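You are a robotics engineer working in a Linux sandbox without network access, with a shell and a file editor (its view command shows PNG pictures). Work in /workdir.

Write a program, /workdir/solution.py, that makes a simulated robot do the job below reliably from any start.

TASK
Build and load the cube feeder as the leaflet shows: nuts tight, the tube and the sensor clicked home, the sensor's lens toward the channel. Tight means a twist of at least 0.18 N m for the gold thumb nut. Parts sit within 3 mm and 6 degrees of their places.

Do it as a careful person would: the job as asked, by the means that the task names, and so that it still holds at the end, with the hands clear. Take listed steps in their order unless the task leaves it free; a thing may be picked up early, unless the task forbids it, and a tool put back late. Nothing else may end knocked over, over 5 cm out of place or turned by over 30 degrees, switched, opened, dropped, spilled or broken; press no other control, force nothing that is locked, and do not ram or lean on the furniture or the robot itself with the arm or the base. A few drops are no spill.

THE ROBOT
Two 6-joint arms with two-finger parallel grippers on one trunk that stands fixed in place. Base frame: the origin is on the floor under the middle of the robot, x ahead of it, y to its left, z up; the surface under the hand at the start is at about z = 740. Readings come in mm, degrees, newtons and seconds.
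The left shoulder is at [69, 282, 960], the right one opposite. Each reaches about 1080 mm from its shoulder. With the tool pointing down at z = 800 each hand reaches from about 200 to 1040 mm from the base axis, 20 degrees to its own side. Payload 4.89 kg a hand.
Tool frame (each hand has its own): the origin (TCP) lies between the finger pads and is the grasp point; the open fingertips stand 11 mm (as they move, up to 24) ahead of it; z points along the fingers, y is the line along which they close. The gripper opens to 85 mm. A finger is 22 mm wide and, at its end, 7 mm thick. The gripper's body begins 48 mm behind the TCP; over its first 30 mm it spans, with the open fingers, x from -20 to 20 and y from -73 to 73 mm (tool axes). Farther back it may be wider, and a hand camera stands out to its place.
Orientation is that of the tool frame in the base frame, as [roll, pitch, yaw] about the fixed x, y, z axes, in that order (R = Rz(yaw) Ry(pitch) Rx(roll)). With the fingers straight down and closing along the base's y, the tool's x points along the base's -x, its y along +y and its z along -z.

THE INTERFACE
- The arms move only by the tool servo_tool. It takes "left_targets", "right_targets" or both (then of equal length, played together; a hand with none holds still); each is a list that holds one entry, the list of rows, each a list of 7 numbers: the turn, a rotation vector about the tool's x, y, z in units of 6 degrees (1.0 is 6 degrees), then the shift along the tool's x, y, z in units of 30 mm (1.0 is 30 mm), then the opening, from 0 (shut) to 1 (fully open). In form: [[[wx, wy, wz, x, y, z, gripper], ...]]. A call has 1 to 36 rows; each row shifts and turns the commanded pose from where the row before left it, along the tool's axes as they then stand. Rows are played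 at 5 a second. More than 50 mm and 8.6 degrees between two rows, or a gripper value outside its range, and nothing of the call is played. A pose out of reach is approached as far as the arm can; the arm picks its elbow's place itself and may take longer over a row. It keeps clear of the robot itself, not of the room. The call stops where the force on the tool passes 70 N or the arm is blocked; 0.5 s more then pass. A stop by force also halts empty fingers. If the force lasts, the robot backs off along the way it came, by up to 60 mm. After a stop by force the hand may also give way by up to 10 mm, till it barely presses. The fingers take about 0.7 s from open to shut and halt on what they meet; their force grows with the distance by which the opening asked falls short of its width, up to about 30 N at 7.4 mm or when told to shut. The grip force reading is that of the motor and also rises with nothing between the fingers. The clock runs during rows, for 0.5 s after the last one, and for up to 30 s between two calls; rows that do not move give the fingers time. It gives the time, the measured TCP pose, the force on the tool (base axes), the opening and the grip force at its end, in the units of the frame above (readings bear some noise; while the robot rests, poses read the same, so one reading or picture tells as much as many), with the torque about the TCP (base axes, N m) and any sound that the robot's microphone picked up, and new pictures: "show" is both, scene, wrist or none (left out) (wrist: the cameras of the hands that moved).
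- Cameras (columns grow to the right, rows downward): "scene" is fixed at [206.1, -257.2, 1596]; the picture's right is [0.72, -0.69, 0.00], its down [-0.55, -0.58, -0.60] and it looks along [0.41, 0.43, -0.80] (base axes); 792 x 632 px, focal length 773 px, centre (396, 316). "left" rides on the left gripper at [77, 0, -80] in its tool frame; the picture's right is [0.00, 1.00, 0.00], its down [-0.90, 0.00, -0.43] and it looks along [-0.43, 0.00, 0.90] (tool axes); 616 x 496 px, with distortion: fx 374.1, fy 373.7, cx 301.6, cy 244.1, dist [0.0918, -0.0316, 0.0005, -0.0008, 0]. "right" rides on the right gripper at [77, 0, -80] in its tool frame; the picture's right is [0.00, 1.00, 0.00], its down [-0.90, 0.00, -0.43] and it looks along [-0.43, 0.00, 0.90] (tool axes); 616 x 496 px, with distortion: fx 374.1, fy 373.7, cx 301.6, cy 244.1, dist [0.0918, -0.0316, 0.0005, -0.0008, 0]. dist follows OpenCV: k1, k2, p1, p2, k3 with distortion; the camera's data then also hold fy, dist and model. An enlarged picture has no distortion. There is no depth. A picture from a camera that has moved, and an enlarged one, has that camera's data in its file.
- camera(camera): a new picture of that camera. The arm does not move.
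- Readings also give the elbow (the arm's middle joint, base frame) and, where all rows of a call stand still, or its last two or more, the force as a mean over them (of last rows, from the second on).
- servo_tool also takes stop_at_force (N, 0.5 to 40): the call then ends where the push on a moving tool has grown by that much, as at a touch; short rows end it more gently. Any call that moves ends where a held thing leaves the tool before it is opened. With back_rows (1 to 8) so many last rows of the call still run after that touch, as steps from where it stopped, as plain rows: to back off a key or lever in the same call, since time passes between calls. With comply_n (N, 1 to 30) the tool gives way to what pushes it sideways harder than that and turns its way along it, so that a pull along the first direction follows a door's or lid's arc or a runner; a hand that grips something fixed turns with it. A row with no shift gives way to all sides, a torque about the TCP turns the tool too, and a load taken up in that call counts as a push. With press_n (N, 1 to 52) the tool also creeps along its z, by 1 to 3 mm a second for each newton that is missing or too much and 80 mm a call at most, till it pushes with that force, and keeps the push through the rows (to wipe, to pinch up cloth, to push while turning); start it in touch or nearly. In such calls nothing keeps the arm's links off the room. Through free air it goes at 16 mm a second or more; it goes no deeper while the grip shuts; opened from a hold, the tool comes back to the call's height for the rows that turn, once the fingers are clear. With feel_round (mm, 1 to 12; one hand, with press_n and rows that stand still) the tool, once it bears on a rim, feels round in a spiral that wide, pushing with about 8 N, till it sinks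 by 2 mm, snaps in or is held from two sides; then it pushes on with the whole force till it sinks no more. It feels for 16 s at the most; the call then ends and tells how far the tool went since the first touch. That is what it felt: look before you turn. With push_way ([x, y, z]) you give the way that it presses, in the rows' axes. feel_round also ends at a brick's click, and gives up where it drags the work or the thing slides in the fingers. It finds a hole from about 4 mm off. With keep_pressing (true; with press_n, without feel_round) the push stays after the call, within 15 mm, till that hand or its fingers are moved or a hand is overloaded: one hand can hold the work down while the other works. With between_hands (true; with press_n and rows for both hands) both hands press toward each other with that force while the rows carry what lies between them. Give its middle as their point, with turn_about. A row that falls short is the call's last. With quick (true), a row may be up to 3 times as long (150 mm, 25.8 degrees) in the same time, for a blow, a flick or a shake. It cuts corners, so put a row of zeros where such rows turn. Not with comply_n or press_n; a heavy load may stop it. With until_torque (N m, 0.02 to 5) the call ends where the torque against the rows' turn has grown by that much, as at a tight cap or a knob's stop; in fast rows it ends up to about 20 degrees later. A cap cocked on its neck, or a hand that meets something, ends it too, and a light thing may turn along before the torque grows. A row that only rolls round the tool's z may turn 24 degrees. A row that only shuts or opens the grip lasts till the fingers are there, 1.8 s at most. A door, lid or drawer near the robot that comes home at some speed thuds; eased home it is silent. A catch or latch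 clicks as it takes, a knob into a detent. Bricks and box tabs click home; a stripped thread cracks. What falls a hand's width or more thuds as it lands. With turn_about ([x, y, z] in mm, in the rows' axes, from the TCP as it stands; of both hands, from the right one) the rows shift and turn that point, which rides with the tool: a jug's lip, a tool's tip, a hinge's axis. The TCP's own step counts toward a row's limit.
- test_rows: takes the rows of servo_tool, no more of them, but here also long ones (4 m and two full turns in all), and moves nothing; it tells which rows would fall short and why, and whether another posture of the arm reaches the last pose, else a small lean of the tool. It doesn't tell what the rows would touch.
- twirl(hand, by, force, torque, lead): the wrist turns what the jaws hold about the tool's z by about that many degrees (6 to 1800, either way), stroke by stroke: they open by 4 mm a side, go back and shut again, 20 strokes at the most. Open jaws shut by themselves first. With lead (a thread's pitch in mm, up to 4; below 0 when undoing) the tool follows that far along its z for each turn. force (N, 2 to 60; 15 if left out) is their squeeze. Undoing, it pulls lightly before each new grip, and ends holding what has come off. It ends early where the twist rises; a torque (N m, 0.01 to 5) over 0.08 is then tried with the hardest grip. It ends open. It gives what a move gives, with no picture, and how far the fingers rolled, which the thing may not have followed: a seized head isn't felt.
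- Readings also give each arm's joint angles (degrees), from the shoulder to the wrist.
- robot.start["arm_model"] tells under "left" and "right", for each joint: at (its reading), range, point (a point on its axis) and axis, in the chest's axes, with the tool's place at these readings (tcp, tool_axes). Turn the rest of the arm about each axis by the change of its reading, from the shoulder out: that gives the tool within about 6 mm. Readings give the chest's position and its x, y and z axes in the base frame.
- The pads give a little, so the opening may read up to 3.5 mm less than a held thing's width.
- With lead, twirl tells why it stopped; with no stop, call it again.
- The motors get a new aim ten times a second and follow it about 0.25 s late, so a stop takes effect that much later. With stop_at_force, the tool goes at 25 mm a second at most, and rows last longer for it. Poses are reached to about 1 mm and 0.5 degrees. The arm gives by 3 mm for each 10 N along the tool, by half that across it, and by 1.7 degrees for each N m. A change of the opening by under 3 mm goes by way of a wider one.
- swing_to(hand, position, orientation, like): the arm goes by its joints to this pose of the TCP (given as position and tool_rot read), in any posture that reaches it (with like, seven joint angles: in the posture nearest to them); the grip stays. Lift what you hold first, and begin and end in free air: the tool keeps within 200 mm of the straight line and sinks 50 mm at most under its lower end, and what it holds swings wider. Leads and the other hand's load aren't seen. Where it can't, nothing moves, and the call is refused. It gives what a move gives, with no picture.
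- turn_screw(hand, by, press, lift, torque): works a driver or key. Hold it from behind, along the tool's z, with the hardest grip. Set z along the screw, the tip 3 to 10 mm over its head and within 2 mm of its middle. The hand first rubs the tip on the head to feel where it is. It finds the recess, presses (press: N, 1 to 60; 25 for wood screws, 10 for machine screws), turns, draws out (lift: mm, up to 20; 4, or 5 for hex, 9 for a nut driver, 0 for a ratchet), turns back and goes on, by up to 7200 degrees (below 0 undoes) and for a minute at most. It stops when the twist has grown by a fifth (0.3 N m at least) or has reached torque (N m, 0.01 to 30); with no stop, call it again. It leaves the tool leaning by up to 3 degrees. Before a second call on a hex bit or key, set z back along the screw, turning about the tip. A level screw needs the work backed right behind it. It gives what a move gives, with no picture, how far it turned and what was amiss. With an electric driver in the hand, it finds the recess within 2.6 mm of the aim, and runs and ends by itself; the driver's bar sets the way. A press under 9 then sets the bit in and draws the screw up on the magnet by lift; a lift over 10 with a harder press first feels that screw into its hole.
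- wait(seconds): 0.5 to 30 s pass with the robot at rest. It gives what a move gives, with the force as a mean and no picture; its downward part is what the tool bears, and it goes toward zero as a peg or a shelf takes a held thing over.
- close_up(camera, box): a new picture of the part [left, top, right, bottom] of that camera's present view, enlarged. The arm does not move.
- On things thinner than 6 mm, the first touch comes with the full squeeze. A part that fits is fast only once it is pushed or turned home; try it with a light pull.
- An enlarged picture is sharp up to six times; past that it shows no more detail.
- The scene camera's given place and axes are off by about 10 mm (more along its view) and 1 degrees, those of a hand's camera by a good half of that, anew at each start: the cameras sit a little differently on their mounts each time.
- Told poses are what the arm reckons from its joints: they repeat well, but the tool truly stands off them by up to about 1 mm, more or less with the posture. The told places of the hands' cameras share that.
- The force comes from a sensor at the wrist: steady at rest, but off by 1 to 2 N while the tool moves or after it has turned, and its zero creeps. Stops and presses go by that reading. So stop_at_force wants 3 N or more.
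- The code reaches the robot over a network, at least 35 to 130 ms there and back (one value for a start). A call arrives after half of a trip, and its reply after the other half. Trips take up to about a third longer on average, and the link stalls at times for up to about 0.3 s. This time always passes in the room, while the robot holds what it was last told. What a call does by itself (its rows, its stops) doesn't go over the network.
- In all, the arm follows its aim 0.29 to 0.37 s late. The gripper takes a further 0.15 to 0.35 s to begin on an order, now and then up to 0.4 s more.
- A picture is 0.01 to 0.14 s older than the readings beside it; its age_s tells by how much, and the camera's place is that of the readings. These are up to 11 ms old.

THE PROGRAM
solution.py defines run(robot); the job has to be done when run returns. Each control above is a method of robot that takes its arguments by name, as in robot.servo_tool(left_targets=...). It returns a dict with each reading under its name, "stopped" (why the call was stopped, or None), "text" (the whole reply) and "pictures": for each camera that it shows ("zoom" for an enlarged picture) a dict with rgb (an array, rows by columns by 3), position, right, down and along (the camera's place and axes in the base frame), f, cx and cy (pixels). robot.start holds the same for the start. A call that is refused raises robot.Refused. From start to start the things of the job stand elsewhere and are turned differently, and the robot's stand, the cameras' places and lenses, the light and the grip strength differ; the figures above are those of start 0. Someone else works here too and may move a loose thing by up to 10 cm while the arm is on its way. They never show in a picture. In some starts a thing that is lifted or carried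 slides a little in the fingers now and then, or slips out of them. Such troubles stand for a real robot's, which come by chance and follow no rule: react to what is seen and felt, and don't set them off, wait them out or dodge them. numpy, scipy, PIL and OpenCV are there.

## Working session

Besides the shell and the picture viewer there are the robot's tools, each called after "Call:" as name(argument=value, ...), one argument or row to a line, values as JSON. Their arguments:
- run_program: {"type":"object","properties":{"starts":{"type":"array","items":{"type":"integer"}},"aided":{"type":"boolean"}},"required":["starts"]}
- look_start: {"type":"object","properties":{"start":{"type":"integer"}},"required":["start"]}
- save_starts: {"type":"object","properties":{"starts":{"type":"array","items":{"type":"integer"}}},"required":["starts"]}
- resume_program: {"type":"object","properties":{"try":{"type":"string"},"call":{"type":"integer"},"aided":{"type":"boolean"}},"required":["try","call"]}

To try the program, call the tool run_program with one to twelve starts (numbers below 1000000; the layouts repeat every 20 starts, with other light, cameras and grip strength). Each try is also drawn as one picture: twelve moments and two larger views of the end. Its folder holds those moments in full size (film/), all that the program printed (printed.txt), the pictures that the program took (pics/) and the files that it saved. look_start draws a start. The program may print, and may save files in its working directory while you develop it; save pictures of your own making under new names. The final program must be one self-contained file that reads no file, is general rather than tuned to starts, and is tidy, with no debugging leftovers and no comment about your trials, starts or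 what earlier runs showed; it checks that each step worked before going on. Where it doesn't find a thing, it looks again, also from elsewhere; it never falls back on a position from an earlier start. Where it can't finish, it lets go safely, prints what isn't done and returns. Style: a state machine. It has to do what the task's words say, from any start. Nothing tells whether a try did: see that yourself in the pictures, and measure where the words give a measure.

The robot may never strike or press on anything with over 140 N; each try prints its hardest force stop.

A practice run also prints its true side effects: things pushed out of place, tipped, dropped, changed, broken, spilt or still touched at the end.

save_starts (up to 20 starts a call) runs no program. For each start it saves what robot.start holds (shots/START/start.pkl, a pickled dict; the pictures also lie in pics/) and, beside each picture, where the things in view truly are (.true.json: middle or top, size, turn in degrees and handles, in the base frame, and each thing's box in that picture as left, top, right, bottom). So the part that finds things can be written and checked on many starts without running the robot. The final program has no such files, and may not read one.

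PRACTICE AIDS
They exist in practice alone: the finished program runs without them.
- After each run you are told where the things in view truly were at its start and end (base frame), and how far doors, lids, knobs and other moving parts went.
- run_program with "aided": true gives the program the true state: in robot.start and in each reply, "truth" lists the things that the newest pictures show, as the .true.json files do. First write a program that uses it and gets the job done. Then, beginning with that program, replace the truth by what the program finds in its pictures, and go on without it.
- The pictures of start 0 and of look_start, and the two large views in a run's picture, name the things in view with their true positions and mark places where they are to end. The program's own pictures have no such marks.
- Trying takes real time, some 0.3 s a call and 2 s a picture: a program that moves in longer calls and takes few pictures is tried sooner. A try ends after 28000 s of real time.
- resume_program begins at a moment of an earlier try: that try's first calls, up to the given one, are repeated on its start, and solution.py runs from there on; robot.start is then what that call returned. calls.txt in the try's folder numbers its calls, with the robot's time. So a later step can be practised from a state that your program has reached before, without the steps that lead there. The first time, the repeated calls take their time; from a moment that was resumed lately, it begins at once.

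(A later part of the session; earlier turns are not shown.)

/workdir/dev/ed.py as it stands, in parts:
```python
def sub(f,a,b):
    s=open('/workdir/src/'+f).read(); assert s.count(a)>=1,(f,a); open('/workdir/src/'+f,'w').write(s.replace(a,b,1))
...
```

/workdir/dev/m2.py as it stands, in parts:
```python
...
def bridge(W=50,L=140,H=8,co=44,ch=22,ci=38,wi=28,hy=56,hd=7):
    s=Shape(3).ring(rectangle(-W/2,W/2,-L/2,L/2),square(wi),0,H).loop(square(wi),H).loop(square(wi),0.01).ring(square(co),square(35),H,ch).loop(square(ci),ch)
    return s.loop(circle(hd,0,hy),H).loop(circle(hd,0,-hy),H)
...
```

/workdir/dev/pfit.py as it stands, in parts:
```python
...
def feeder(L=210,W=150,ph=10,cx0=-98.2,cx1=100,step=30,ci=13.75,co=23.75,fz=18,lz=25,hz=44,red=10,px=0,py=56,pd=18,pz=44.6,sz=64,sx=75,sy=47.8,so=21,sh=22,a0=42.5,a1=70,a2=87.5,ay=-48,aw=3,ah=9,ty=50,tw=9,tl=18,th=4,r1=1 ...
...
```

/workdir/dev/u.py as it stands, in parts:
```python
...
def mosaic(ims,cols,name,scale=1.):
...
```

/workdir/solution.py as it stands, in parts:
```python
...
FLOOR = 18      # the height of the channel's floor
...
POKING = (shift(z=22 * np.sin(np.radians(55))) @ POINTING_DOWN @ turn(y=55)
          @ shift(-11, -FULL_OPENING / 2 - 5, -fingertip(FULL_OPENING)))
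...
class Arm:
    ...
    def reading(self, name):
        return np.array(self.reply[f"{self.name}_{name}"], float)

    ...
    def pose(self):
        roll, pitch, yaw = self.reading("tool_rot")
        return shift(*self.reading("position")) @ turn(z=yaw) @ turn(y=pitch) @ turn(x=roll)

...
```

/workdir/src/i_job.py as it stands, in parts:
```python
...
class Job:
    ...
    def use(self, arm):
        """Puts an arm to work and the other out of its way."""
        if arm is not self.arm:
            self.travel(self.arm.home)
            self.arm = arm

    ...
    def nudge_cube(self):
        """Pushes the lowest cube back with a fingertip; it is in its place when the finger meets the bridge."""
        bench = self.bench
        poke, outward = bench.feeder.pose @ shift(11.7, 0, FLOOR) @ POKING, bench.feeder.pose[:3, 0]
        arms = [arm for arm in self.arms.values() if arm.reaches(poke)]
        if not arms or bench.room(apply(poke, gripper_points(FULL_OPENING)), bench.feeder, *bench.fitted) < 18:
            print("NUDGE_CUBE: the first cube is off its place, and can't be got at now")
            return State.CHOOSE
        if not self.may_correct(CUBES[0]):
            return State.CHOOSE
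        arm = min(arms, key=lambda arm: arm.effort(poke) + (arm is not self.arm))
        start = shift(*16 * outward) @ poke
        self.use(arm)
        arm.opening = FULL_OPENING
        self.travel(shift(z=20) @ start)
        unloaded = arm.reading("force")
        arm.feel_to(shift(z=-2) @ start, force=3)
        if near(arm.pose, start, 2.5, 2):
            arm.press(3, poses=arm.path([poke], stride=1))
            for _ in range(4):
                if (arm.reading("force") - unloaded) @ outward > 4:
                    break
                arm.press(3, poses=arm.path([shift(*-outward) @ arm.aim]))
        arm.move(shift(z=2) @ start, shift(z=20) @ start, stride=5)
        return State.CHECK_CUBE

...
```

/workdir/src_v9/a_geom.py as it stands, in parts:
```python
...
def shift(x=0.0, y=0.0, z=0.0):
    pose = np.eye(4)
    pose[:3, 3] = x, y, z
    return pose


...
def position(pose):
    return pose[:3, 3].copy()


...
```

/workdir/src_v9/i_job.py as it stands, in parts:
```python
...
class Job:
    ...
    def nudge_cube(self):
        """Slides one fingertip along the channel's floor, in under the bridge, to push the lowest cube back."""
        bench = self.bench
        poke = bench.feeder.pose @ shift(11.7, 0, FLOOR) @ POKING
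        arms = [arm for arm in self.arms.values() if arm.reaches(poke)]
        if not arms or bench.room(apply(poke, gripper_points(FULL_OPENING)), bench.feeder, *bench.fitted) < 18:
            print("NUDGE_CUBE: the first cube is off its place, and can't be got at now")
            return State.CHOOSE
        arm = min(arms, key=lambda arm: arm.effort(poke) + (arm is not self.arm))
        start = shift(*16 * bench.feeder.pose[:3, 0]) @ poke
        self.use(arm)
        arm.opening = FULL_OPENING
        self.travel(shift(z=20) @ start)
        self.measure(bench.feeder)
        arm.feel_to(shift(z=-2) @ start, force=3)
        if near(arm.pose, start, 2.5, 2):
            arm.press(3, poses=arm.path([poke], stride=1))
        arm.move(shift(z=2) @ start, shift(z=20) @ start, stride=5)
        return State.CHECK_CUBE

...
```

```bash
cd /workdir; for s in 155 164; do echo == $s; grep -n "foot\|review\|CHECK_\|NUDGE\|done:\|list.remove" runs/052_start$s/trace.txt | tail -50 | cut -c1-170; done; grep -n "class Thing" -B2 -A25 src/*.py | head -60
```

```text
== 155
200:== CHECK_PUSHER @161 bridge
201:   review pusher [745.8 160.6 781.8] yaw -90.1 lean 0.0 e0.91 c0.94 [-0.26  0.15  0.  ]
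231:done: bridge on the studs
234:== CHECK_PUSHER @183 nut
235:   review pusher [745.7 160.6 781.8] yaw -90.2 lean 0.0 e0.92 c0.92 [-0.14  0.06  0.  ]
279:done: first nut tight
282:== CHECK_PUSHER @217 nut
283:   review pusher [746.4 159.6 784.1] yaw -90.2 lean 0.0 e0.81 c0.94 [-0.22  0.17  0.  ]
353:done: second nut tight
356:== CHECK_PUSHER @271 tube
357:   review pusher [745.9 160.6 782.1] yaw -90.2 lean 0.0 e0.89 c0.92 [-0.1   0.12  0.  ]
413:done: tube clicked into the bridge
416:== CHECK_PUSHER @309 purple cube
417:   review pusher [745.8 160.6 782. ] yaw -90.1 lean 0.0 e0.92 c0.91 [-0.15  0.12  0.  ]
450:   foot 0.2000000000000055
451:done: purple cube in the tube
454:== CHECK_PUSHER @333 white cube
455:   review pusher [746.  160.8 781.8] yaw -90.1 lean 0.0 e0.93 c0.94 [-0.19  0.14  0.  ]
456:== CHECK_CUBE @334 white cube
459:   foot 0.6000000000000059
460:== NUDGE_CUBE @337 white cube
469:== CHECK_CUBE @345 white cube
472:   foot -1.599999999999996
506:done: white cube in the tube
509:== CHECK_PUSHER @371 pink cube
510:   review pusher [745.7 160.7 781.8] yaw -90.0 lean 0.0 e0.92 c0.95 [-0.1   0.12  0.  ]
511:== CHECK_CUBE @372 pink cube
514:   foot -2.9999999999999973
515:== NUDGE_CUBE @375 pusher
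524:== CHECK_CUBE @383 pusher
527:   foot -2.799999999999997
528:CHECK_CUBE: list.remove(x): x not in list
552:done: first cube shoved under the tube
555:== CHECK_PUSHER @402 pink cube
556:   review pusher [746.2 160.4 781.7] yaw -90.5 lean 0.0 e0.89 c0.90 [0.18 0.22 0.  ]
557:== CHECK_CUBE @403 pink cube
560:   foot -2.1999999999999966
594:done: pink cube in the tube
597:== CHECK_PUSHER @429 weight
598:   review pusher [745.7 160.5 781.5] yaw -90.7 lean 0.0 e0.91 c0.95 [0.13 0.21 0.  ]
599:== CHECK_CUBE @430 weight
602:   foot -2.1999999999999966
633:done: weight on the cubes
636:== CHECK_PUSHER @455 
637:   review pusher [746.6 159.5 783.6] yaw -90.3 lean 0.0 e0.81 c0.92 [0.13 0.13 0.  ]
638:== CHECK_CUBE @456 
641:   foot -1.599999999999996
642:== NUDGE_CUBE @459 
647:== CHECK_CUBE @463 
650:   foot -1.399999999999996
== 164
209:done: first nut tight
212:== CHECK_PUSHER @161 nut
213:   review pusher [744.8 110.3 783.1] yaw -89.9 lean 0.0 e0.89 c0.94 [-0.62 -0.3   0.  ]
256:done: second nut tight
259:== CHECK_PUSHER @194 tube
260:   review pusher [744.4 110.2 783.1] yaw -89.9 lean 0.0 e0.89 c0.95 [-0.65 -0.29  0.  ]
294:done: tube clicked into the bridge
297:== CHECK_PUSHER @218 purple cube
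298:   review pusher [744.2 110.4 782.9] yaw -89.9 lean 0.0 e0.97 c0.92 [-0.54 -0.23  0.  ]
338:   foot -2.399999999999997
339:done: purple cube in the tube
342:== CHECK_PUSHER @246 white cube
343:   review pusher [744.4 109.9 783. ] yaw -90.1 lean 0.0 e0.85 c0.96 [-0.61 -0.38  0.  ]
344:== CHECK_CUBE @247 white cube
347:   foot -2.399999999999997
348:== NUDGE_CUBE @250 white cube
355:== CHECK_CUBE @256 white cube
358:   foot -2.399999999999997
393:done: white cube in the tube
396:== CHECK_PUSHER @283 pink cube
397:   review pusher [744.  110.3 782.9] yaw -90.3 lean 0.0 e0.95 c0.96 [-0.66 -0.4   0.  ]
398:== CHECK_CUBE @284 pink cube
401:   foot None
404:   foot -2.599999999999997
405:== NUDGE_CUBE @290 pusher
414:== CHECK_CUBE @298 pusher
417:   foot None
420:   foot -2.599999999999997
421:CHECK_CUBE: list.remove(x): x not in list
445:done: first cube shoved under the tube
448:== CHECK_PUSHER @320 pink cube
449:   review pusher [745.1 108.3 782.7] yaw -90.5 lean 0.0 e0.87 c0.96 [1.3  0.35 0.  ]
471:done: pusher in the channel
474:== CHECK_PUSHER @336 pink cube
475:   review pusher [743.7 109.3 782.9] yaw -90.8 lean 0.0 e0.95 c0.95 [ 0.29 -0.5   0.  ]
476:== CHECK_CUBE @337 pink cube
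479:   foot -1.1999999999999957
524:done: pink cube in the tube
527:== CHECK_PUSHER @369 weight
528:   review pusher [744.  109.2 782.8] yaw -90.8 lean 0.0 e0.93 c0.96 [ 0.34 -0.52  0.  ]
529:== CHECK_CUBE @370 weight
532:   foot -0.9999999999999956
596:done: weight on the cubes
599:== CHECK_PUSHER @418 
600:   review pusher [743.9 109.2 783.1] yaw -90.8 lean 0.0 e0.93 c0.96 [ 0.3  -0.46  0.  ]
601:== CHECK_CUBE @419 
604:   foot -0.9999999999999956
605:== NUDGE_CUBE @422 
614:== CHECK_CUBE @430 
617:   foot -1.399999999999996
src/e_find.py-13-
src/e_find.py-14-@dataclass(eq=False)
src/e_find.py:15:class Thing:
src/e_find.py-16-    kind: Kind
src/e_find.py-17-    pose: np.ndarray
src/e_find.py-18-    edges: float = 1.0          # the share of its edges that a picture bore out
src/e_find.py-19-    colour: float = 1.0         # how well its colour filled its outline there
src/e_find.py-20-    ranged: bool = False        # whether it was seen from several sides
src/e_find.py-21-
src/e_find.py-22-    @property
src/e_find.py-23-    def solid(self):
src/e_find.py-24-        return self.kind.shape, self.pose
src/e_find.py-25-
src/e_find.py-26-    @property
src/e_find.py-27-    def middle(self):
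src/e_find.py-28-        return apply(self.pose, self.kind.shape.middle)
src/e_find.py-29-
src/e_find.py-30-    @property
src/e_find.py-31-    def corners(self):
src/e_find.py-32-        return apply(self.pose, self.kind.shape.corners)
src/e_find.py-33-
src/e_find.py-34-    @property
src/e_find.py-35-    def points(self):
src/e_find.py-36-        return apply(self.pose, self.kind.shape.table[:, :3])
src/e_find.py-37-
src/e_find.py-38-    @property
src/e_find.py-39-    def merit(self):
src/e_find.py-40-        return self.edges + 0.5 * self.colour
```

```bash
cd /workdir; cat dev/x_nud2.py; cat dev/t72.py; grep -n "def press" -A25 src/g_arm.py; grep -n "def feel_to" -A22 src/g_arm.py; grep -n "def play" -A32 src/g_arm.py; grep -n "POKING" src/*.py
```

```text
class Job2(Job):
    """nudges after the first cube and after the weight, needed or not"""
    def check_cube(self):
        state = Job.check_cube(self)
        if state is State.CHOOSE and len(self.bench.fitted) in (7, 10) and not self.tries["forced"]:
            state = State.NUDGE_CUBE
        self.tries["forced"] += 1
        return state


_run = lambda robot: Job2(robot).run()
from t71 import *
import re
for d in sorted(sum((glob.glob(f'/workdir/runs/{g}_*') for g in sys.argv[1:]),[])):
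    L=pickle.load(open(d+'/log.pkl','rb')); C={c[0]:c for c in L['calls']}
    class R: start=L['start']
    for n,s,fr in L['states']:
        if s!='NUDGE_CUBE': continue
        job=Job(R); thaw(job,fr); F=job.bench.feeder.pose
        nxt=min([m for m,_,_ in L['states'] if m>n] or [10**6])
        if sum(m==n for m,t,_ in L['states'] if t=='CHOOSE'): continue
        for k in range(n+1,nxt+1):
            if k in C and ('press_n' in C[k][2] or 'stop_at_force' in C[k][2]):
                h='left' if 'left_targets' in C[k][2] else 'right'; a=job.arms[h]; a.reply=C[k][3]
                e=inverse(F)@a.pose@inverse(POKING)
                print(d[-12:],k,h[0],'press' if 'press_n' in C[k][2] else 'feel ',len(job.bench.fitted),np.round(position(e),1),np.round(rotation_vector(e),1),'f',np.round(a.reading('force')@F[:3,:3],1),'bridge',np.round(position(inverse(F)@job.bench.built(BRIDGE).pose),1),(a.reply['stopped'] or '')[:20])
139:    def press(self, force, poses=None, **options):
140-        """Presses straight down, on the spot or along some poses."""
141-        self.play(poses or [self.aim], rest=6, press_n=force, push_way=(-self.pose[2, :3]).tolist(), **options)
142-
143-    def set_jaws(self, opening):
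144-        self.opening = float(min(opening, FULL_OPENING))
145-        self.play([self.aim], rest=1)
146-
147-    def loosen(self):
148-        """Opens the fingers gently, so that what they hold gets no push."""
149-        openings = np.clip(self.width + np.array([-6, -2.5, 1, 4.5, 10]), 0, FULL_OPENING).tolist()
150-        self.opening = openings[-1]
151-        self.call("servo_tool", **{f"{self.name}_targets": [[[0] * 6 + [width / FULL_OPENING] for width in openings]]})
152-
153-    # the hand's camera
154-
155-    def view_of(self, picture, told):
156-        lens = picture.get("dist")
157-        view = View(np.asarray(picture["rgb"], np.float32), np.array([picture["f"], picture.get("fy") or picture["f"]]),
158-                    np.array([picture["cx"], picture["cy"]]) - 0.5, None if lens is None else np.array(lens, float),
159-                    moved_to(told, position(self.pose @ self.mount)) @ self.correction, self.tint)
160-        return view.behind([(finger_shape(round(self.width)), self.pose)])
161-
162-    def look(self):
163-        picture = self.robot.camera(camera=self.name)["pictures"][self.name]
164-        return self.view_of(picture, told_pose(picture))
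135:    def feel_to(self, pose, force=5.0, stride=2.0):
136-        """Moves slowly toward a pose; tells whether it met something on the way."""
137-        return bool(self.play(self.path([pose], stride, swing=2), rest=1, stop_at_force=force))
138-
139-    def press(self, force, poses=None, **options):
140-        """Presses straight down, on the spot or along some poses."""
141-        self.play(poses or [self.aim], rest=6, press_n=force, push_way=(-self.pose[2, :3]).tolist(), **options)
142-
143-    def set_jaws(self, opening):
144-        self.opening = float(min(opening, FULL_OPENING))
145-        self.play([self.aim], rest=1)
146-
147-    def loosen(self):
148-        """Opens the fingers gently, so that what they hold gets no push."""
149-        openings = np.clip(self.width + np.array([-6, -2.5, 1, 4.5, 10]), 0, FULL_OPENING).tolist()
150-        self.opening = openings[-1]
151-        self.call("servo_tool", **{f"{self.name}_targets": [[[0] * 6 + [width / FULL_OPENING] for width in openings]]})
152-
153-    # the hand's camera
154-
155-    def view_of(self, picture, told):
156-        lens = picture.get("dist")
157-        view = View(np.asarray(picture["rgb"], np.float32), np.array([picture["f"], picture.get("fy") or picture["f"]]),
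110:    def play(self, poses, rest=0, **options):
111-        """Moves through the poses and stands still for some rows; returns why it stopped early, or None."""
112-        steps = [inverse(before) @ after for before, after in itertools.pairwise(poses)] + [np.eye(4)] * rest
113-        rows = np.array([[*rotation_vector(step) / 6, *position(step) / 30, self.opening / FULL_OPENING]
114-                         for step in steps]).tolist()
115-        held, stopped = self.holds, None
116-        while rows and not stopped:
117-            stopped = self.call("servo_tool", **{f"{self.name}_targets": [rows[:36]]}, **options)
118-            rows = rows[36:]
119-        if held and not self.holds:
120-            raise Setback("the fingers are empty")
121-        if not stopped and near(self.pose, poses[-1], 2, 1):
122-            stray, doubt = inverse(poses[-1]) @ self.pose, min(0.3 + distance_between(poses[0], poses[-1]) / 250, 1)
123-            self.aim = poses[-1] @ shift(*doubt * position(stray)) @ turn(*0.3 * rotation_vector(stray))
124-        return stopped
125-
126-    def move(self, *waypoints, stride=45.0):
127-        """Moves through free air."""
128-        for route in (waypoints, waypoints[-1:]):
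129-            if stopped := self.play(self.path(route, stride), rest=2):
130-                raise Setback(f"the move was stopped: {stopped}")
131-            if near(self.pose, waypoints[-1], 5, 3):
132-                return
133-        raise Setback("the move fell short")
134-
135-    def feel_to(self, pose, force=5.0, stride=2.0):
136-        """Moves slowly toward a pose; tells whether it met something on the way."""
137-        return bool(self.play(self.path([pose], stride, swing=2), rest=1, stop_at_force=force))
138-
139-    def press(self, force, poses=None, **options):
140-        """Presses straight down, on the spot or along some poses."""
141-        self.play(poses or [self.aim], rest=6, press_n=force, push_way=(-self.pose[2, :3]).tolist(), **options)
142-
src/f_hand.py:51:POKING = (shift(z=22 * np.sin(np.radians(55))) @ POINTING_DOWN @ turn(y=55)
src/i_job.py:337:        poke, outward = bench.feeder.pose @ shift(11.7, 0, FLOOR) @ POKING, bench.feeder.pose[:3, 0]
```

```bash
cd /workdir/dev; cat > e90.py <<'EOF'
from ed import *
sub('i_job.py','''        """Pushes the lowest cube back with a fingertip; it is in its place when the finger meets the bridge."""
        bench = self.bench
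        poke, outward = bench.feeder.pose @ shift(11.7, 0, FLOOR) @ POKING, bench.feeder.pose[:3, 0]
''','''        """Slides one fingertip along the channel's floor, in under the bridge, to push the lowest cube back."""
        bench, outward = self.bench, self.bench.feeder.pose[:3, 0]
        poke = bench.feeder.pose @ shift(11.7 - 0.5 * self.tries["nudges"], 0, FLOOR) @ POKING
''')
sub('i_job.py','''        start = shift(*16 * outward) @ poke
        self.use(arm)
''','''        start = shift(*16 * outward) @ poke
        self.tries["nudges"] += 1
        self.use(arm)
''')
sub('i_job.py','''                if (arm.reading("force") - unloaded) @ outward > 4:
''','''                if position(arm.pose - poke) @ outward < 0.5 or (arm.reading("force") - unloaded) @ outward > 4:
''')
EOF
python e90.py; cd /workdir; grep -n "^def position" -A3 src/a_geom.py; sed -n 320,362p src/i_job.py; python dev/build.py final; awk 'length>120' solution.py | wc -l; grep -c "DEV\|Job2\|pickle" solution.py; python -m pyflakes solution.py 2>&1 | head; python -c "import solution"; wc -l solution.py; rm -rf src_v10; cp -r src src_v10; cp solution.py dev/final_053.py
```

```text
47:def position(pose):
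48-    return pose[:3, 3].copy()
49-
50-
            return self.refit_pusher(STEPS[0])
        return State.CHECK_CUBE if bench.built(CUBES[0]) else State.CHOOSE

    def check_cube(self):
        """Nothing holds the lowest cube along the channel, so it may have bounced either way."""
        offset = self.first_cube_offset()
        if offset is None:
            print("CHECK_CUBE: the first cube doesn't show now")
        elif offset > 1.5:
            return State.NUDGE_CUBE
        elif offset < -2.5 and self.may_correct(CUBES[0]):
            return self.refit_pusher(SHOVE)
        return State.CHOOSE

    def nudge_cube(self):
        """Slides one fingertip along the channel's floor, in under the bridge, to push the lowest cube back."""
        bench, outward = self.bench, self.bench.feeder.pose[:3, 0]
        poke = bench.feeder.pose @ shift(11.7 - 0.5 * self.tries["nudges"], 0, FLOOR) @ POKING
        arms = [arm for arm in self.arms.values() if arm.reaches(poke)]
        if not arms or bench.room(apply(poke, gripper_points(FULL_OPENING)), bench.feeder, *bench.fitted) < 18:
            print("NUDGE_CUBE: the first cube is off its place, and can't be got at now")
            return State.CHOOSE
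        if not self.may_correct(CUBES[0]):
            return State.CHOOSE
        arm = min(arms, key=lambda arm: arm.effort(poke) + (arm is not self.arm))
        start = shift(*16 * outward) @ poke
        self.tries["nudges"] += 1
        self.use(arm)
        arm.opening = FULL_OPENING
        self.travel(shift(z=20) @ start)
        unloaded = arm.reading("force")
        arm.feel_to(shift(z=-2) @ start, force=3)
        if near(arm.pose, start, 2.5, 2):
            arm.press(3, poses=arm.path([poke], stride=1))
            for _ in range(4):
                if position(arm.pose - poke) @ outward < 0.5 or (arm.reading("force") - unloaded) @ outward > 4:
                    break
                arm.press(3, poses=arm.path([shift(*-outward) @ arm.aim]))
        arm.move(shift(z=2) @ start, shift(z=20) @ start, stride=5)
        return State.CHECK_CUBE

    def choose(self):
        self.clues = []
2114 lines
0
0
python3.13: No module named pyflakes
2114 solution.py
```

Call:
run_program(
  starts=[185,189,190,191,192,193,194,195,196,197,198,199],
)

```text
start 185: the program ran to its end; ended at 992 s after 356 calls; force stops 0; side effects: none; picture: runs/053_start185/film.png
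truly, at the start (base frame, mm): blue pusher middle [865.0, 153.0, 765.0], turned 82.0 degrees; orange bridge middle [639.0, 224.0, 751.0], turned -40.0 degrees; purple cube middle [886.0, 21.0, 752.0], turned 101.0 degrees; white cube middle [827.0, -168.0, 752.0], turned -163.0 degrees; pink cube middle [693.0, -58.0, 752.0], turned -125.0 degrees; steel weight middle [617.0, 49.0, 762.0], turned 40.0 degrees; gold thumb nut middle [843.0, 69.0, 747.0], turned 174.0 degrees; gold thumb nut middle [743.0, -257.0, 747.0], turned 140.0 degrees; magazine tube middle [761.0, -84.0, 771.0], turned -97.0 degrees; green sensor middle [572.0, 371.0, 762.0], turned -66.0 degrees
truly, at the end (base frame, mm): blue pusher middle [744.0, 159.0, 783.0], turned -90.0 degrees; orange bridge middle [746.0, 110.0, 796.0], turned -90.0 degrees; purple cube middle [744.0, 109.0, 770.0], turned 89.0 degrees; white cube middle [745.0, 111.0, 795.0], turned 180.0 degrees; pink cube middle [747.0, 111.0, 820.0], turned -90.0 degrees; steel weight middle [747.0, 111.0, 855.0], turned 90.0 degrees; gold thumb nut middle [689.0, 110.0, 800.0], turned 113.0 degrees; gold thumb nut middle [801.0, 110.0, 800.0], turned 173.0 degrees; magazine tube middle [746.0, 110.0, 824.0], turned -90.0 degrees; green sensor middle [793.0, 35.0, 772.0], turned -89.0 degrees; sensor stand middle [715.0, 455.0, 748.0], turned -90.0 degrees
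done: pusher in the channel
done: sensor clicked into its socket
done: bridge on the studs
done: first nut tight
done: second nut tight
done: tube clicked into the bridge
done: purple cube in the tube
NUDGE_CUBE: the first cube is off its place, and can't be got at now
done: white cube in the tube
NUDGE_CUBE: the first cube is off its place, and can't be got at now
done: pink cube in the tube
NUDGE_CUBE: the first cube is off its place, and can't be got at now
done: weight on the cubes

start 189: the program ran to its end; ended at 951 s after 354 calls; force stops 0; side effects: none; picture: runs/053_start189/film.png
truly, at the start (base frame, mm): blue pusher middle [663.0, 299.0, 765.0], turned -5.0 degrees; orange bridge middle [855.0, 403.0, 751.0], turned -155.0 degrees; purple cube middle [814.0, -152.0, 752.0], turned 92.0 degrees; white cube middle [529.0, 0.0, 752.0], turned -6.0 degrees; pink cube middle [806.0, -28.0, 752.0], turned 36.0 degrees; steel weight middle [549.0, -149.0, 762.0], turned -93.0 degrees; gold thumb nut middle [706.0, -279.0, 747.0], turned -51.0 degrees; gold thumb nut middle [895.0, -281.0, 747.0], turned -113.0 degrees; magazine tube middle [639.0, -111.0, 771.0], turned 85.0 degrees; green sensor middle [486.0, 109.0, 762.0], turned -139.0 degrees; sensor stand middle [665.0, 405.0, 748.0], turned -90.0 degrees
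truly, at the end (base frame, mm): blue pusher middle [695.0, 110.0, 783.0], turned -90.0 degrees; orange bridge middle [695.0, 59.0, 796.0], turned 90.0 degrees; purple cube middle [695.0, 59.0, 770.0], turned 91.0 degrees; white cube middle [694.0, 60.0, 795.0], turned 0.0 degrees; pink cube middle [696.0, 60.0, 820.0], turned 0.0 degrees; steel weight middle [696.0, 60.0, 855.0], turned -91.0 degrees; gold thumb nut middle [639.0, 60.0, 800.0], turned -50.0 degrees; gold thumb nut middle [751.0, 60.0, 800.0], turned -108.0 degrees; magazine tube middle [695.0, 59.0, 824.0], turned 90.0 degrees; green sensor middle [743.0, -15.0, 772.0], turned -90.0 degrees; sensor stand middle [665.0, 405.0, 748.0], turned -90.0 degrees; scrap tray middle [715.0, 600.0, 751.0], turned -93.0 degrees; black thumb nut middle [575.0, 745.0, 747.0], turned 90.0 degrees
GRASP: the pusher is no longer where it was
done: pusher in the channel
done: sensor clicked into its socket
done: bridge on the studs
done: first nut tight
done: second nut tight
done: tube clicked into the bridge
done: purple cube in the tube
done: white cube in the tube
done: pink cube in the tube
done: weight on the cubes

start 190: the program ran to its end; ended at 988 s after 341 calls; force stops 0; side effects: none; picture: runs/053_start190/film.png
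truly, at the start (base frame, mm): blue pusher middle [560.0, 123.0, 765.0], turned 142.0 degrees; orange bridge middle [763.0, 280.0, 751.0], turned 43.0 degrees; purple cube middle [835.0, -44.0, 752.0], turned -25.0 degrees; white cube middle [786.0, -115.0, 752.0], turned 102.0 degrees; pink cube middle [875.0, 89.0, 752.0], turned 30.0 degrees; steel weight middle [835.0, -121.0, 762.0], turned -123.0 degrees; gold thumb nut middle [624.0, -63.0, 747.0], turned 53.0 degrees; gold thumb nut middle [552.0, 25.0, 747.0], turned 78.0 degrees; magazine tube middle [767.0, -216.0, 771.0], turned -176.0 degrees; green sensor middle [542.0, 209.0, 762.0], turned 55.0 degrees; sensor stand middle [715.0, 405.0, 748.0], turned -90.0 degrees
truly, at the end (base frame, mm): blue pusher middle [746.0, 110.0, 783.0], turned -90.0 degrees; orange bridge middle [745.0, 60.0, 796.0], turned 90.0 degrees; purple cube middle [745.0, 61.0, 770.0], turned -2.0 degrees; white cube middle [745.0, 60.0, 795.0], turned 91.0 degrees; pink cube middle [746.0, 61.0, 820.0], turned 2.0 degrees; steel weight middle [745.0, 61.0, 855.0], turned -90.0 degrees; gold thumb nut middle [689.0, 60.0, 800.0], turned 5.0 degrees; gold thumb nut middle [801.0, 60.0, 800.0], turned 55.0 degrees; magazine tube middle [745.0, 60.0, 824.0], turned 180.0 degrees; sensor stand middle [715.0, 405.0, 748.0], turned -90.0 degrees; black thumb nut middle [625.0, 745.0, 747.0], turned 90.0 degrees; scrap tray middle [765.0, 600.0, 751.0], turned -93.0 degrees
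done: pusher in the channel
done: sensor clicked into its socket
done: bridge on the studs
done: first nut tight
done: second nut tight
done: tube clicked into the bridge
done: purple cube in the tube
done: white cube in the tube
done: pink cube in the tube
done: weight on the cubes

start 191: the program ran to its end; ended at 1123 s after 410 calls; force stops 0; side effects: none; picture: runs/053_start191/film.png
truly, at the start (base frame, mm): blue pusher middle [525.0, 295.0, 765.0], turned -23.0 degrees; orange bridge middle [723.0, 331.0, 751.0], turned -41.0 degrees; purple cube middle [477.0, 72.0, 752.0], turned 48.0 degrees; white cube middle [549.0, 32.0, 752.0], turned 156.0 degrees; pink cube middle [688.0, -270.0, 752.0], turned -68.0 degrees; steel weight middle [763.0, 0.0, 762.0], turned 45.0 degrees; gold thumb nut middle [716.0, -135.0, 747.0], turned -15.0 degrees; gold thumb nut middle [762.0, 150.0, 747.0], turned 171.0 degrees; magazine tube middle [520.0, -229.0, 771.0], turned 14.0 degrees; green sensor middle [523.0, 135.0, 762.0], turned -11.0 degrees; sensor stand middle [615.0, 405.0, 748.0], turned -90.0 degrees; feeder leaflet middle [924.0, 60.0, 873.0], turned -90.0 degrees
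truly, at the end (base frame, mm): blue pusher middle [645.0, 109.0, 783.0], turned -90.0 degrees; orange bridge middle [645.0, 60.0, 796.0], turned -90.0 degrees; purple cube middle [644.0, 60.0, 770.0], turned 90.0 degrees; white cube middle [644.0, 61.0, 795.0], turned 89.0 degrees; pink cube middle [645.0, 60.0, 820.0], turned -91.0 degrees; steel weight middle [645.0, 61.0, 855.0], turned 90.0 degrees; gold thumb nut middle [701.0, 60.0, 800.0], turned -35.0 degrees; gold thumb nut middle [589.0, 60.0, 800.0], turned 98.0 degrees; magazine tube middle [645.0, 60.0, 824.0], turned 0.0 degrees; green sensor middle [693.0, -15.0, 772.0], turned -90.0 degrees; sensor stand middle [615.0, 405.0, 748.0], turned -90.0 degrees; scrap tray middle [665.0, 600.0, 751.0], turned -93.0 degrees; black thumb nut middle [525.0, 745.0, 747.0], turned 90.0 degrees
done: pusher in the channel
CARRY: the fingers are empty
done: sensor clicked into its socket
done: bridge on the studs
done: first nut tight
done: second nut tight
done: tube clicked into the bridge
done: purple cube in the tube
NUDGE_CUBE: the first cube is off its place, and can't be got at now
done: white cube in the tube
done: pink cube in the tube
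done: weight on the cubes

start 192: the program ran to its end; ended at 990 s after 395 calls; force stops 0; side effects: none; picture: runs/053_start192/film.png
truly, at the start (base frame, mm): blue pusher middle [510.0, 319.0, 765.0], turned 131.0 degrees; orange bridge middle [524.0, 176.0, 751.0], turned 50.0 degrees; purple cube middle [818.0, 35.0, 752.0], turned -49.0 degrees; white cube middle [582.0, -241.0, 752.0], turned 35.0 degrees; pink cube middle [597.0, -161.0, 752.0], turned 144.0 degrees; steel weight middle [553.0, -9.0, 762.0], turned 169.0 degrees; gold thumb nut middle [738.0, -251.0, 747.0], turned 77.0 degrees; gold thumb nut middle [658.0, -142.0, 747.0], turned 32.0 degrees; magazine tube middle [739.0, -363.0, 771.0], turned -88.0 degrees; green sensor middle [623.0, 260.0, 762.0], turned -169.0 degrees; sensor stand middle [665.0, 355.0, 748.0], turned -90.0 degrees; feeder leaflet middle [967.0, -11.0, 873.0], turned -94.0 degrees
truly, at the end (base frame, mm): blue pusher middle [695.0, 60.0, 783.0], turned -90.0 degrees; orange bridge middle [695.0, 9.0, 796.0], turned 90.0 degrees; purple cube middle [696.0, 9.0, 770.0], turned -89.0 degrees; white cube middle [694.0, 10.0, 795.0], turned 0.0 degrees; pink cube middle [695.0, 10.0, 820.0], turned -179.0 degrees; steel weight middle [695.0, 10.0, 855.0], turned 180.0 degrees; gold thumb nut middle [751.0, 10.0, 800.0], turned 90.0 degrees; gold thumb nut middle [639.0, 10.0, 800.0], turned 41.0 degrees; magazine tube middle [695.0, 9.0, 824.0], turned -90.0 degrees; green sensor middle [743.0, -65.0, 772.0], turned -90.0 degrees; sensor stand middle [665.0, 355.0, 748.0], turned -90.0 degrees; black thumb nut middle [575.0, 695.0, 747.0], turned 90.0 degrees; scrap tray middle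 [715.0, 550.0, 751.0], turned -93.0 degrees
done: pusher in the channel
done: pusher in the channel
done: sensor clicked into its socket
done: bridge on the studs
done: first nut tight
done: second nut tight
done: tube clicked into the bridge
done: purple cube in the tube
done: first cube shoved under the tube
done: pusher in the channel
done: white cube in the tube
done: pink cube in the tube
done: weight on the cubes

start 193: the program ran to its end; ended at 927 s after 352 calls; force stops 0; side effects: none; picture: runs/053_start193/film.png
truly, at the start (base frame, mm): blue pusher middle [527.0, 433.0, 765.0], turned -121.0 degrees; orange bridge middle [824.0, 451.0, 751.0], turned -177.0 degrees; purple cube middle [627.0, 114.0, 752.0], turned -142.0 degrees; white cube middle [595.0, 212.0, 752.0], turned -168.0 degrees; pink cube middle [526.0, 83.0, 752.0], turned 53.0 degrees; steel weight middle [636.0, -109.0, 762.0], turned 13.0 degrees; gold thumb nut middle [752.0, -281.0, 747.0], turned -44.0 degrees; gold thumb nut middle [793.0, -69.0, 747.0], turned -124.0 degrees; magazine tube middle [733.0, -223.0, 771.0], turned -68.0 degrees; green sensor middle [634.0, 494.0, 762.0], turned -120.0 degrees; sensor stand middle [715.0, 505.0, 748.0], turned -90.0 degrees; feeder leaflet middle [1028.0, 205.0, 873.0], turned -89.0 degrees
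truly, at the end (base frame, mm): blue pusher middle [744.0, 210.0, 783.0], turned -90.0 degrees; orange bridge middle [745.0, 160.0, 796.0], turned 90.0 degrees; purple cube middle [745.0, 161.0, 770.0], turned 180.0 degrees; white cube middle [746.0, 159.0, 795.0], turned 177.0 degrees; pink cube middle [746.0, 159.0, 820.0], turned 90.0 degrees; steel weight middle [746.0, 159.0, 855.0], turned 0.0 degrees; gold thumb nut middle [801.0, 160.0, 800.0], turned 52.0 degrees; gold thumb nut middle [689.0, 160.0, 800.0], turned -129.0 degrees; magazine tube middle [745.0, 160.0, 824.0], turned -91.0 degrees; green sensor middle [793.0, 85.0, 772.0], turned -90.0 degrees; sensor stand middle [715.0, 505.0, 748.0], turned -90.0 degrees
done: pusher in the channel
done: sensor clicked into its socket
done: bridge on the studs
done: first nut tight
done: second nut tight
done: tube clicked into the bridge
done: purple cube in the tube
done: white cube in the tube
done: pink cube in the tube
done: weight on the cubes

start 194: the program ran to its end; ended at 1204 s after 466 calls; force stops 0; side effects: none; picture: runs/053_start194/film.png
truly, at the start (base frame, mm): blue pusher middle [658.0, 233.0, 765.0], turned -117.0 degrees; orange bridge middle [450.0, 153.0, 751.0], turned -162.0 degrees; purple cube middle [708.0, -273.0, 752.0], turned 125.0 degrees; white cube middle [788.0, -311.0, 752.0], turned 121.0 degrees; pink cube middle [596.0, -333.0, 752.0], turned 57.0 degrees; steel weight middle [506.0, -24.0, 762.0], turned 25.0 degrees; gold thumb nut middle [564.0, -181.0, 747.0], turned 51.0 degrees; gold thumb nut middle [666.0, -181.0, 747.0], turned 12.0 degrees; magazine tube middle [519.0, -110.0, 771.0], turned 126.0 degrees; green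 sensor middle [598.0, 166.0, 762.0], turned 97.0 degrees; feeder leaflet middle [908.0, 1.0, 873.0], turned -93.0 degrees; sensor stand middle [615.0, 355.0, 748.0], turned -90.0 degrees
truly, at the end (base frame, mm): orange bridge middle [645.0, 10.0, 796.0], turned -90.0 degrees; purple cube middle [645.0, 10.0, 770.0], turned 90.0 degrees; white cube middle [645.0, 11.0, 795.0], turned 90.0 degrees; pink cube middle [644.0, 9.0, 820.0], turned 90.0 degrees; steel weight middle [645.0, 10.0, 855.0], turned 0.0 degrees; gold thumb nut middle [701.0, 10.0, 800.0], turned -92.0 degrees; gold thumb nut middle [589.0, 10.0, 800.0], turned 14.0 degrees; magazine tube middle [645.0, 10.0, 824.0], turned -180.0 degrees; sensor stand middle [615.0, 355.0, 748.0], turned -90.0 degrees; scrap tray middle [665.0, 550.0, 751.0], turned -93.0 degrees; black thumb nut middle [525.0, 695.0, 747.0], turned 90.0 degrees
done: pusher in the channel
done: sensor clicked into its socket
done: bridge on the studs
CARRY: the fingers are empty
VERIFY: the nut is not at its seat
CARRY: the fingers are empty
VERIFY: the nut is not at its seat
done: first nut tight
done: second nut tight
done: tube clicked into the bridge
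done: purple cube in the tube
done: white cube in the tube
done: pink cube in the tube
done: weight on the cubes

start 195: the program ran to its end; ended at 935 s after 358 calls; force stops 0; side effects: none; picture: runs/053_start195/film.png
truly, at the start (base frame, mm): blue pusher middle [504.0, 129.0, 765.0], turned -158.0 degrees; orange bridge middle [820.0, 312.0, 751.0], turned -171.0 degrees; purple cube middle [717.0, -181.0, 752.0], turned -39.0 degrees; white cube middle [593.0, 100.0, 752.0], turned -26.0 degrees; pink cube middle [855.0, 58.0, 752.0], turned -159.0 degrees; steel weight middle [901.0, -279.0, 762.0], turned 179.0 degrees; gold thumb nut middle [873.0, -59.0, 747.0], turned -169.0 degrees; gold thumb nut middle [611.0, -24.0, 747.0], turned 161.0 degrees; magazine tube middle [589.0, -89.0, 771.0], turned 72.0 degrees; green sensor middle [550.0, 257.0, 762.0], turned 100.0 degrees
truly, at the end (base frame, mm): blue pusher middle [746.0, 159.0, 783.0], turned -91.0 degrees; orange bridge middle [744.0, 110.0, 796.0], turned 90.0 degrees; purple cube middle [746.0, 111.0, 770.0], turned 1.0 degrees; white cube middle [744.0, 110.0, 795.0], turned -1.0 degrees; pink cube middle [744.0, 110.0, 820.0], turned 177.0 degrees; steel weight middle [745.0, 110.0, 855.0], turned -179.0 degrees; gold thumb nut middle [801.0, 110.0, 800.0], turned -132.0 degrees; gold thumb nut middle [689.0, 110.0, 800.0], turned 123.0 degrees; magazine tube middle [744.0, 110.0, 824.0], turned 90.0 degrees; sensor stand middle [715.0, 455.0, 748.0], turned -90.0 degrees
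GRASP: the fingers are empty
done: pusher in the channel
done: sensor clicked into its socket
done: bridge on the studs
done: first nut tight
done: second nut tight
done: tube clicked into the bridge
done: purple cube in the tube
done: white cube in the tube
done: pink cube in the tube
done: weight on the cubes

start 196: the program ran to its end; ended at 974 s after 334 calls; force stops 0; side effects: none; picture: runs/053_start196/film.png
truly, at the start (base frame, mm): blue pusher middle [593.0, 144.0, 765.0], turned -91.0 degrees; orange bridge middle [836.0, 376.0, 751.0], turned 81.0 degrees; purple cube middle [719.0, -84.0, 752.0], turned -119.0 degrees; white cube middle [508.0, -28.0, 752.0], turned -126.0 degrees; pink cube middle [633.0, -24.0, 752.0], turned -52.0 degrees; steel weight middle [862.0, -11.0, 762.0], turned 141.0 degrees; gold thumb nut middle [869.0, 188.0, 747.0], turned 112.0 degrees; gold thumb nut middle [880.0, 54.0, 747.0], turned -40.0 degrees; magazine tube middle [593.0, 46.0, 771.0], turned 73.0 degrees; green sensor middle [662.0, 254.0, 762.0], turned 59.0 degrees; sensor stand middle [715.0, 455.0, 748.0], turned -90.0 degrees
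truly, at the end (base frame, mm): blue pusher middle [745.0, 159.0, 783.0], turned -90.0 degrees; orange bridge middle [745.0, 110.0, 796.0], turned 91.0 degrees; purple cube middle [744.0, 111.0, 770.0], turned -90.0 degrees; white cube middle [746.0, 111.0, 795.0], turned -90.0 degrees; pink cube middle [746.0, 111.0, 820.0], turned 1.0 degrees; steel weight middle [746.0, 111.0, 855.0], turned -179.0 degrees; gold thumb nut middle [689.0, 110.0, 800.0], turned 25.0 degrees; gold thumb nut middle [801.0, 110.0, 800.0], turned -90.0 degrees; magazine tube middle [745.0, 110.0, 824.0], turned 91.0 degrees; green sensor middle [793.0, 35.0, 772.0], turned -90.0 degrees; sensor stand middle [715.0, 455.0, 748.0], turned -90.0 degrees
done: pusher in the channel
done: sensor clicked into its socket
done: bridge on the studs
done: first nut tight
done: second nut tight
done: tube clicked into the bridge
done: purple cube in the tube
done: white cube in the tube
done: pink cube in the tube
done: weight on the cubes

start 197: the program ran to its end; ended at 941 s after 344 calls; force stops 0; side effects: none; picture: runs/053_start197/film.png
truly, at the start (base frame, mm): blue pusher middle [592.0, 271.0, 765.0], turned -147.0 degrees; orange bridge middle [836.0, 367.0, 751.0], turned 33.0 degrees; purple cube middle [744.0, -329.0, 752.0], turned 171.0 degrees; white cube middle [474.0, 78.0, 752.0], turned -108.0 degrees; pink cube middle [646.0, -166.0, 752.0], turned 153.0 degrees; steel weight middle [565.0, -159.0, 762.0], turned -144.0 degrees; gold thumb nut middle [505.0, -183.0, 747.0], turned 118.0 degrees; gold thumb nut middle [680.0, -244.0, 747.0], turned -102.0 degrees; magazine tube middle [612.0, -101.0, 771.0], turned 135.0 degrees;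 green sensor middle [666.0, 242.0, 762.0], turned 133.0 degrees; feeder leaflet middle [865.0, -35.0, 873.0], turned -86.0 degrees; sensor stand middle [615.0, 405.0, 748.0], turned -90.0 degrees
truly, at the end (base frame, mm): blue pusher middle [645.0, 110.0, 783.0], turned -90.0 degrees; orange bridge middle [645.0, 60.0, 796.0], turned 90.0 degrees; purple cube middle [646.0, 59.0, 770.0], turned -180.0 degrees; white cube middle [645.0, 60.0, 795.0], turned -90.0 degrees; pink cube middle [645.0, 61.0, 820.0], turned -179.0 degrees; steel weight middle [645.0, 60.0, 855.0], turned -90.0 degrees; gold thumb nut middle [589.0, 60.0, 800.0], turned 122.0 degrees; gold thumb nut middle [701.0, 60.0, 800.0], turned -91.0 degrees; magazine tube middle [645.0, 60.0, 824.0], turned -180.0 degrees; sensor stand middle [615.0, 405.0, 748.0], turned -90.0 degrees; scrap tray middle [665.0, 600.0, 751.0], turned -93.0 degrees; black thumb nut middle [525.0, 745.0, 747.0], turned 90.0 degrees
done: pusher in the channel
done: sensor clicked into its socket
done: bridge on the studs
done: first nut tight
done: second nut tight
done: tube clicked into the bridge
done: purple cube in the tube
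done: white cube in the tube
done: pink cube in the tube
done: weight on the cubes

start 198: the program ran to its end; ended at 923 s after 351 calls; force stops 0; side effects: none; picture: runs/053_start198/film.png
truly, at the start (base frame, mm): blue pusher middle [538.0, 264.0, 765.0], turned 56.0 degrees; orange bridge middle [721.0, 299.0, 751.0], turned 112.0 degrees; purple cube middle [555.0, 35.0, 752.0], turned -82.0 degrees; white cube middle [507.0, -130.0, 752.0], turned -95.0 degrees; pink cube middle [530.0, -201.0, 752.0], turned 49.0 degrees; steel weight middle [652.0, -105.0, 762.0], turned -153.0 degrees; gold thumb nut middle [598.0, -238.0, 747.0], turned 53.0 degrees; gold thumb nut middle [747.0, -142.0, 747.0], turned 140.0 degrees; magazine tube middle [791.0, -237.0, 771.0], turned 15.0 degrees; green sensor middle [781.0, 401.0, 762.0], turned 165.0 degrees; feeder leaflet middle [918.0, 111.0, 873.0], turned -90.0 degrees; sensor stand middle [615.0, 405.0, 748.0], turned -90.0 degrees; scrap tray middle [665.0, 600.0, 751.0], turned -93.0 degrees
truly, at the end (base frame, mm): blue pusher middle [645.0, 111.0, 783.0], turned -90.0 degrees; orange bridge middle [645.0, 60.0, 796.0], turned 90.0 degrees; purple cube middle [644.0, 59.0, 770.0], turned -91.0 degrees; white cube middle [645.0, 61.0, 795.0], turned -91.0 degrees; pink cube middle [645.0, 59.0, 820.0], turned 90.0 degrees; steel weight middle [645.0, 60.0, 855.0], turned -180.0 degrees; gold thumb nut middle [701.0, 60.0, 800.0], turned 52.0 degrees; gold thumb nut middle [589.0, 60.0, 800.0], turned 134.0 degrees; magazine tube middle [645.0, 60.0, 824.0], turned 0.0 degrees; green sensor middle [693.0, -15.0, 772.0], turned -90.0 degrees; sensor stand middle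 [615.0, 405.0, 748.0], turned -90.0 degrees; scrap tray middle [665.0, 600.0, 751.0], turned -93.0 degrees; black thumb nut middle [525.0, 745.0, 747.0], turned 90.0 degrees
done: pusher in the channel
done: sensor clicked into its socket
done: bridge on the studs
done: first nut tight
CARRY: the fingers are empty
done: second nut tight
done: tube clicked into the bridge
done: purple cube in the tube
done: white cube in the tube
done: pink cube in the tube
done: weight on the cubes

start 199: the program ran to its end; ended at 950 s after 346 calls; force stops 0; side effects: none; picture: runs/053_start199/film.png
truly, at the start (base frame, mm): blue pusher middle [502.0, 305.0, 765.0], turned 151.0 degrees; orange bridge middle [879.0, 303.0, 751.0], turned 95.0 degrees; purple cube middle [540.0, 60.0, 752.0], turned -84.0 degrees; white cube middle [652.0, -234.0, 752.0], turned 67.0 degrees; pink cube middle [645.0, -52.0, 752.0], turned -104.0 degrees; steel weight middle [751.0, -17.0, 762.0], turned -52.0 degrees; gold thumb nut middle [760.0, 98.0, 747.0], turned -155.0 degrees; gold thumb nut middle [746.0, -302.0, 747.0], turned 17.0 degrees; magazine tube middle [506.0, -189.0, 771.0], turned -89.0 degrees; green sensor middle [519.0, 232.0, 762.0], turned -23.0 degrees; sensor stand middle [615.0, 455.0, 748.0], turned -90.0 degrees
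truly, at the end (base frame, mm): blue pusher middle [645.0, 159.0, 783.0], turned -90.0 degrees; orange bridge middle [645.0, 109.0, 796.0], turned 90.0 degrees; purple cube middle [646.0, 111.0, 770.0], turned -90.0 degrees; white cube middle [645.0, 111.0, 795.0], turned 90.0 degrees; pink cube middle [645.0, 108.0, 820.0], turned -90.0 degrees; steel weight middle [646.0, 110.0, 855.0], turned 0.0 degrees; gold thumb nut middle [589.0, 110.0, 800.0], turned 172.0 degrees; gold thumb nut middle [701.0, 110.0, 800.0], turned 20.0 degrees; magazine tube middle [645.0, 109.0, 824.0], turned -90.0 degrees; sensor stand middle [615.0, 455.0, 748.0], turned -90.0 degrees; scrap tray middle [665.0, 650.0, 751.0], turned -93.0 degrees; black thumb nut middle [525.0, 795.0, 747.0], turned 90.0 degrees
done: pusher in the channel
done: sensor clicked into its socket
done: bridge on the studs
done: first nut tight
done: second nut tight
done: tube clicked into the bridge
done: purple cube in the tube
done: white cube in the tube
done: pink cube in the tube
done: weight on the cubes
```

```bash
cd /workdir/dev; cat chk.py | head -40; python chk.py 053; cat u.py | head -30; for s in 190 194 195 197 199; do ls ../runs/053_start$s/pics | tail -6 | tr '\n' ' '; echo; done; ls ../runs/053_start194 ../runs/053_start194/film
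```

```text
"""chk.py RUNPREFIX: end state from the last truth of each thing (aided runs)"""
from rl import *
import sys
for d in sorted(glob.glob(f'/workdir/runs/{sys.argv[1]}_*')):
    r=Run(os.path.basename(d)); last={}
    for c in r.L['calls']:
        for t in c[3].get('truth',[]): last[t['name']]=t
    f=position(r.job(10**6).bench.feeder.pose); X,Y=round((f[0]-45)/50)*50+45,round((f[1]-10)/50)*50+10
    want={'blue pusher':(0,51.5,783,360),'green sensor':(48,-75,772,360),'orange bridge':(0,0,796,180),'magazine tube':(0,0,824,90),'purple cube':(0,0,770,90),'white cube':(0,0,795,90),'pink cube':(0,0,820,90),'steel weight':(0,0,855,90)}
    e={k:(np.linalg.norm(np.array(last[k]['centre'])-(X+w[0],Y+w[1],w[2])),abs((last[k]['yaw']+90+w[3]/2)%w[3]-w[3]/2)) for k,w in want.items()}
    a=max(e,key=lambda k:e[k][0]); b=max(e,key=lambda k:e[k][1]); print(r.name,a,round(e[a][0],1),'|',b,e[b][1])
import pickle,numpy as np,glob,json,cv2
from PIL import Image
from scipy.spatial.transform import Rotation as Ro
np.set_printoptions(suppress=True,precision=3,linewidth=200)
def load(n,s='*'):
    return pickle.load(open(sorted(glob.glob(f'/workdir/runs/{n:03d}_start{s}/log.pkl'))[0],'rb'))
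def mosaic(ims,cols,name,scale=1.):
    h=max(i.shape[0] for i in ims);w=max(i.shape[1] for i in ims)
    rows=(len(ims)+cols-1)//cols
    M=np.zeros((rows*h,cols*w,3),np.uint8)
    for k,i in enumerate(ims):
        if i.ndim==2: i=np.dstack([i]*3)
        M[k//cols*h:k//cols*h+i.shape[0],k%cols*w:k%cols*w+i.shape[1]]=i
    if scale!=1: M=cv2.resize(M,None,fx=scale,fy=scale,interpolation=cv2.INTER_AREA if scale<1 else cv2.INTER_CUBIC)
    Image.fromarray(M).save('/workdir/pics/'+name+'.png')
379_zoom.json 379_zoom.png 381_right.json 381_right.png 382_zoom.json 382_zoom.png 
513_zoom.json 513_zoom.png 515_left.json 515_left.png 516_zoom.json 516_zoom.png 
396_zoom.json 396_zoom.png 398_right.json 398_right.png 399_zoom.json 399_zoom.png 
382_zoom.json 382_zoom.png 384_left.json 384_left.png 385_zoom.json 385_zoom.png 
385_zoom.json 385_zoom.png 387_right.json 387_right.png 388_zoom.json 388_zoom.png 
../runs/053_start194:
calls.txt
film
film.png
pics
printed.txt
solution.py

../runs/053_start194/film:
00_0s.png
01_40s.png
02_72s.png
03_114s.png
04_148s.png
05_219s.png
06_274s.png
07_413s.png
08_600s.png
09_910s.png
10_1075s.png
11_1204s.pngTraceback (most recent call last):
  File "/workdir/dev/chk.py", line 5, in <module>
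    r=Run(os.path.basename(d)); last={}
  File "/workdir/dev/rl.py", line 5, in __init__
    s.dir=glob.glob(f'/workdir/runs/{name}')[0]; s.L=pickle.load(open(s.dir+'/log.pkl','rb')); s.name=os.path.basename(s.dir)
                                                                 ~~~~^^^^^^^^^^^^^^^^^^^^^^^
FileNotFoundError: [Errno 2] No such file or directory: '/workdir/runs/053_start185/log.pkl'
```

```bash
cd /workdir/dev; cat > t90.py <<'EOF'
from u import *
import sys
ims=[]
for s in sys.argv[2:]:
    z=sorted(glob.glob(f'/workdir/runs/{sys.argv[1]}_start{s}/pics/*zoom.png'))
    l=sorted(glob.glob(f'/workdir/runs/{sys.argv[1]}_start{s}/pics/*t.png'))
    for p in (z[-2],l[-1]):
        i=cv2.resize(np.array(Image.open(p).convert('RGB')),(430,346),interpolation=cv2.INTER_AREA); cv2.putText(i,s,(5,20),0,0.7,(255,0,0),2); ims.append(i)
mosaic(ims,4,'ends')
EOF
python t90.py 053 190 194 195 197 199 196
```

```text
(no output)
```

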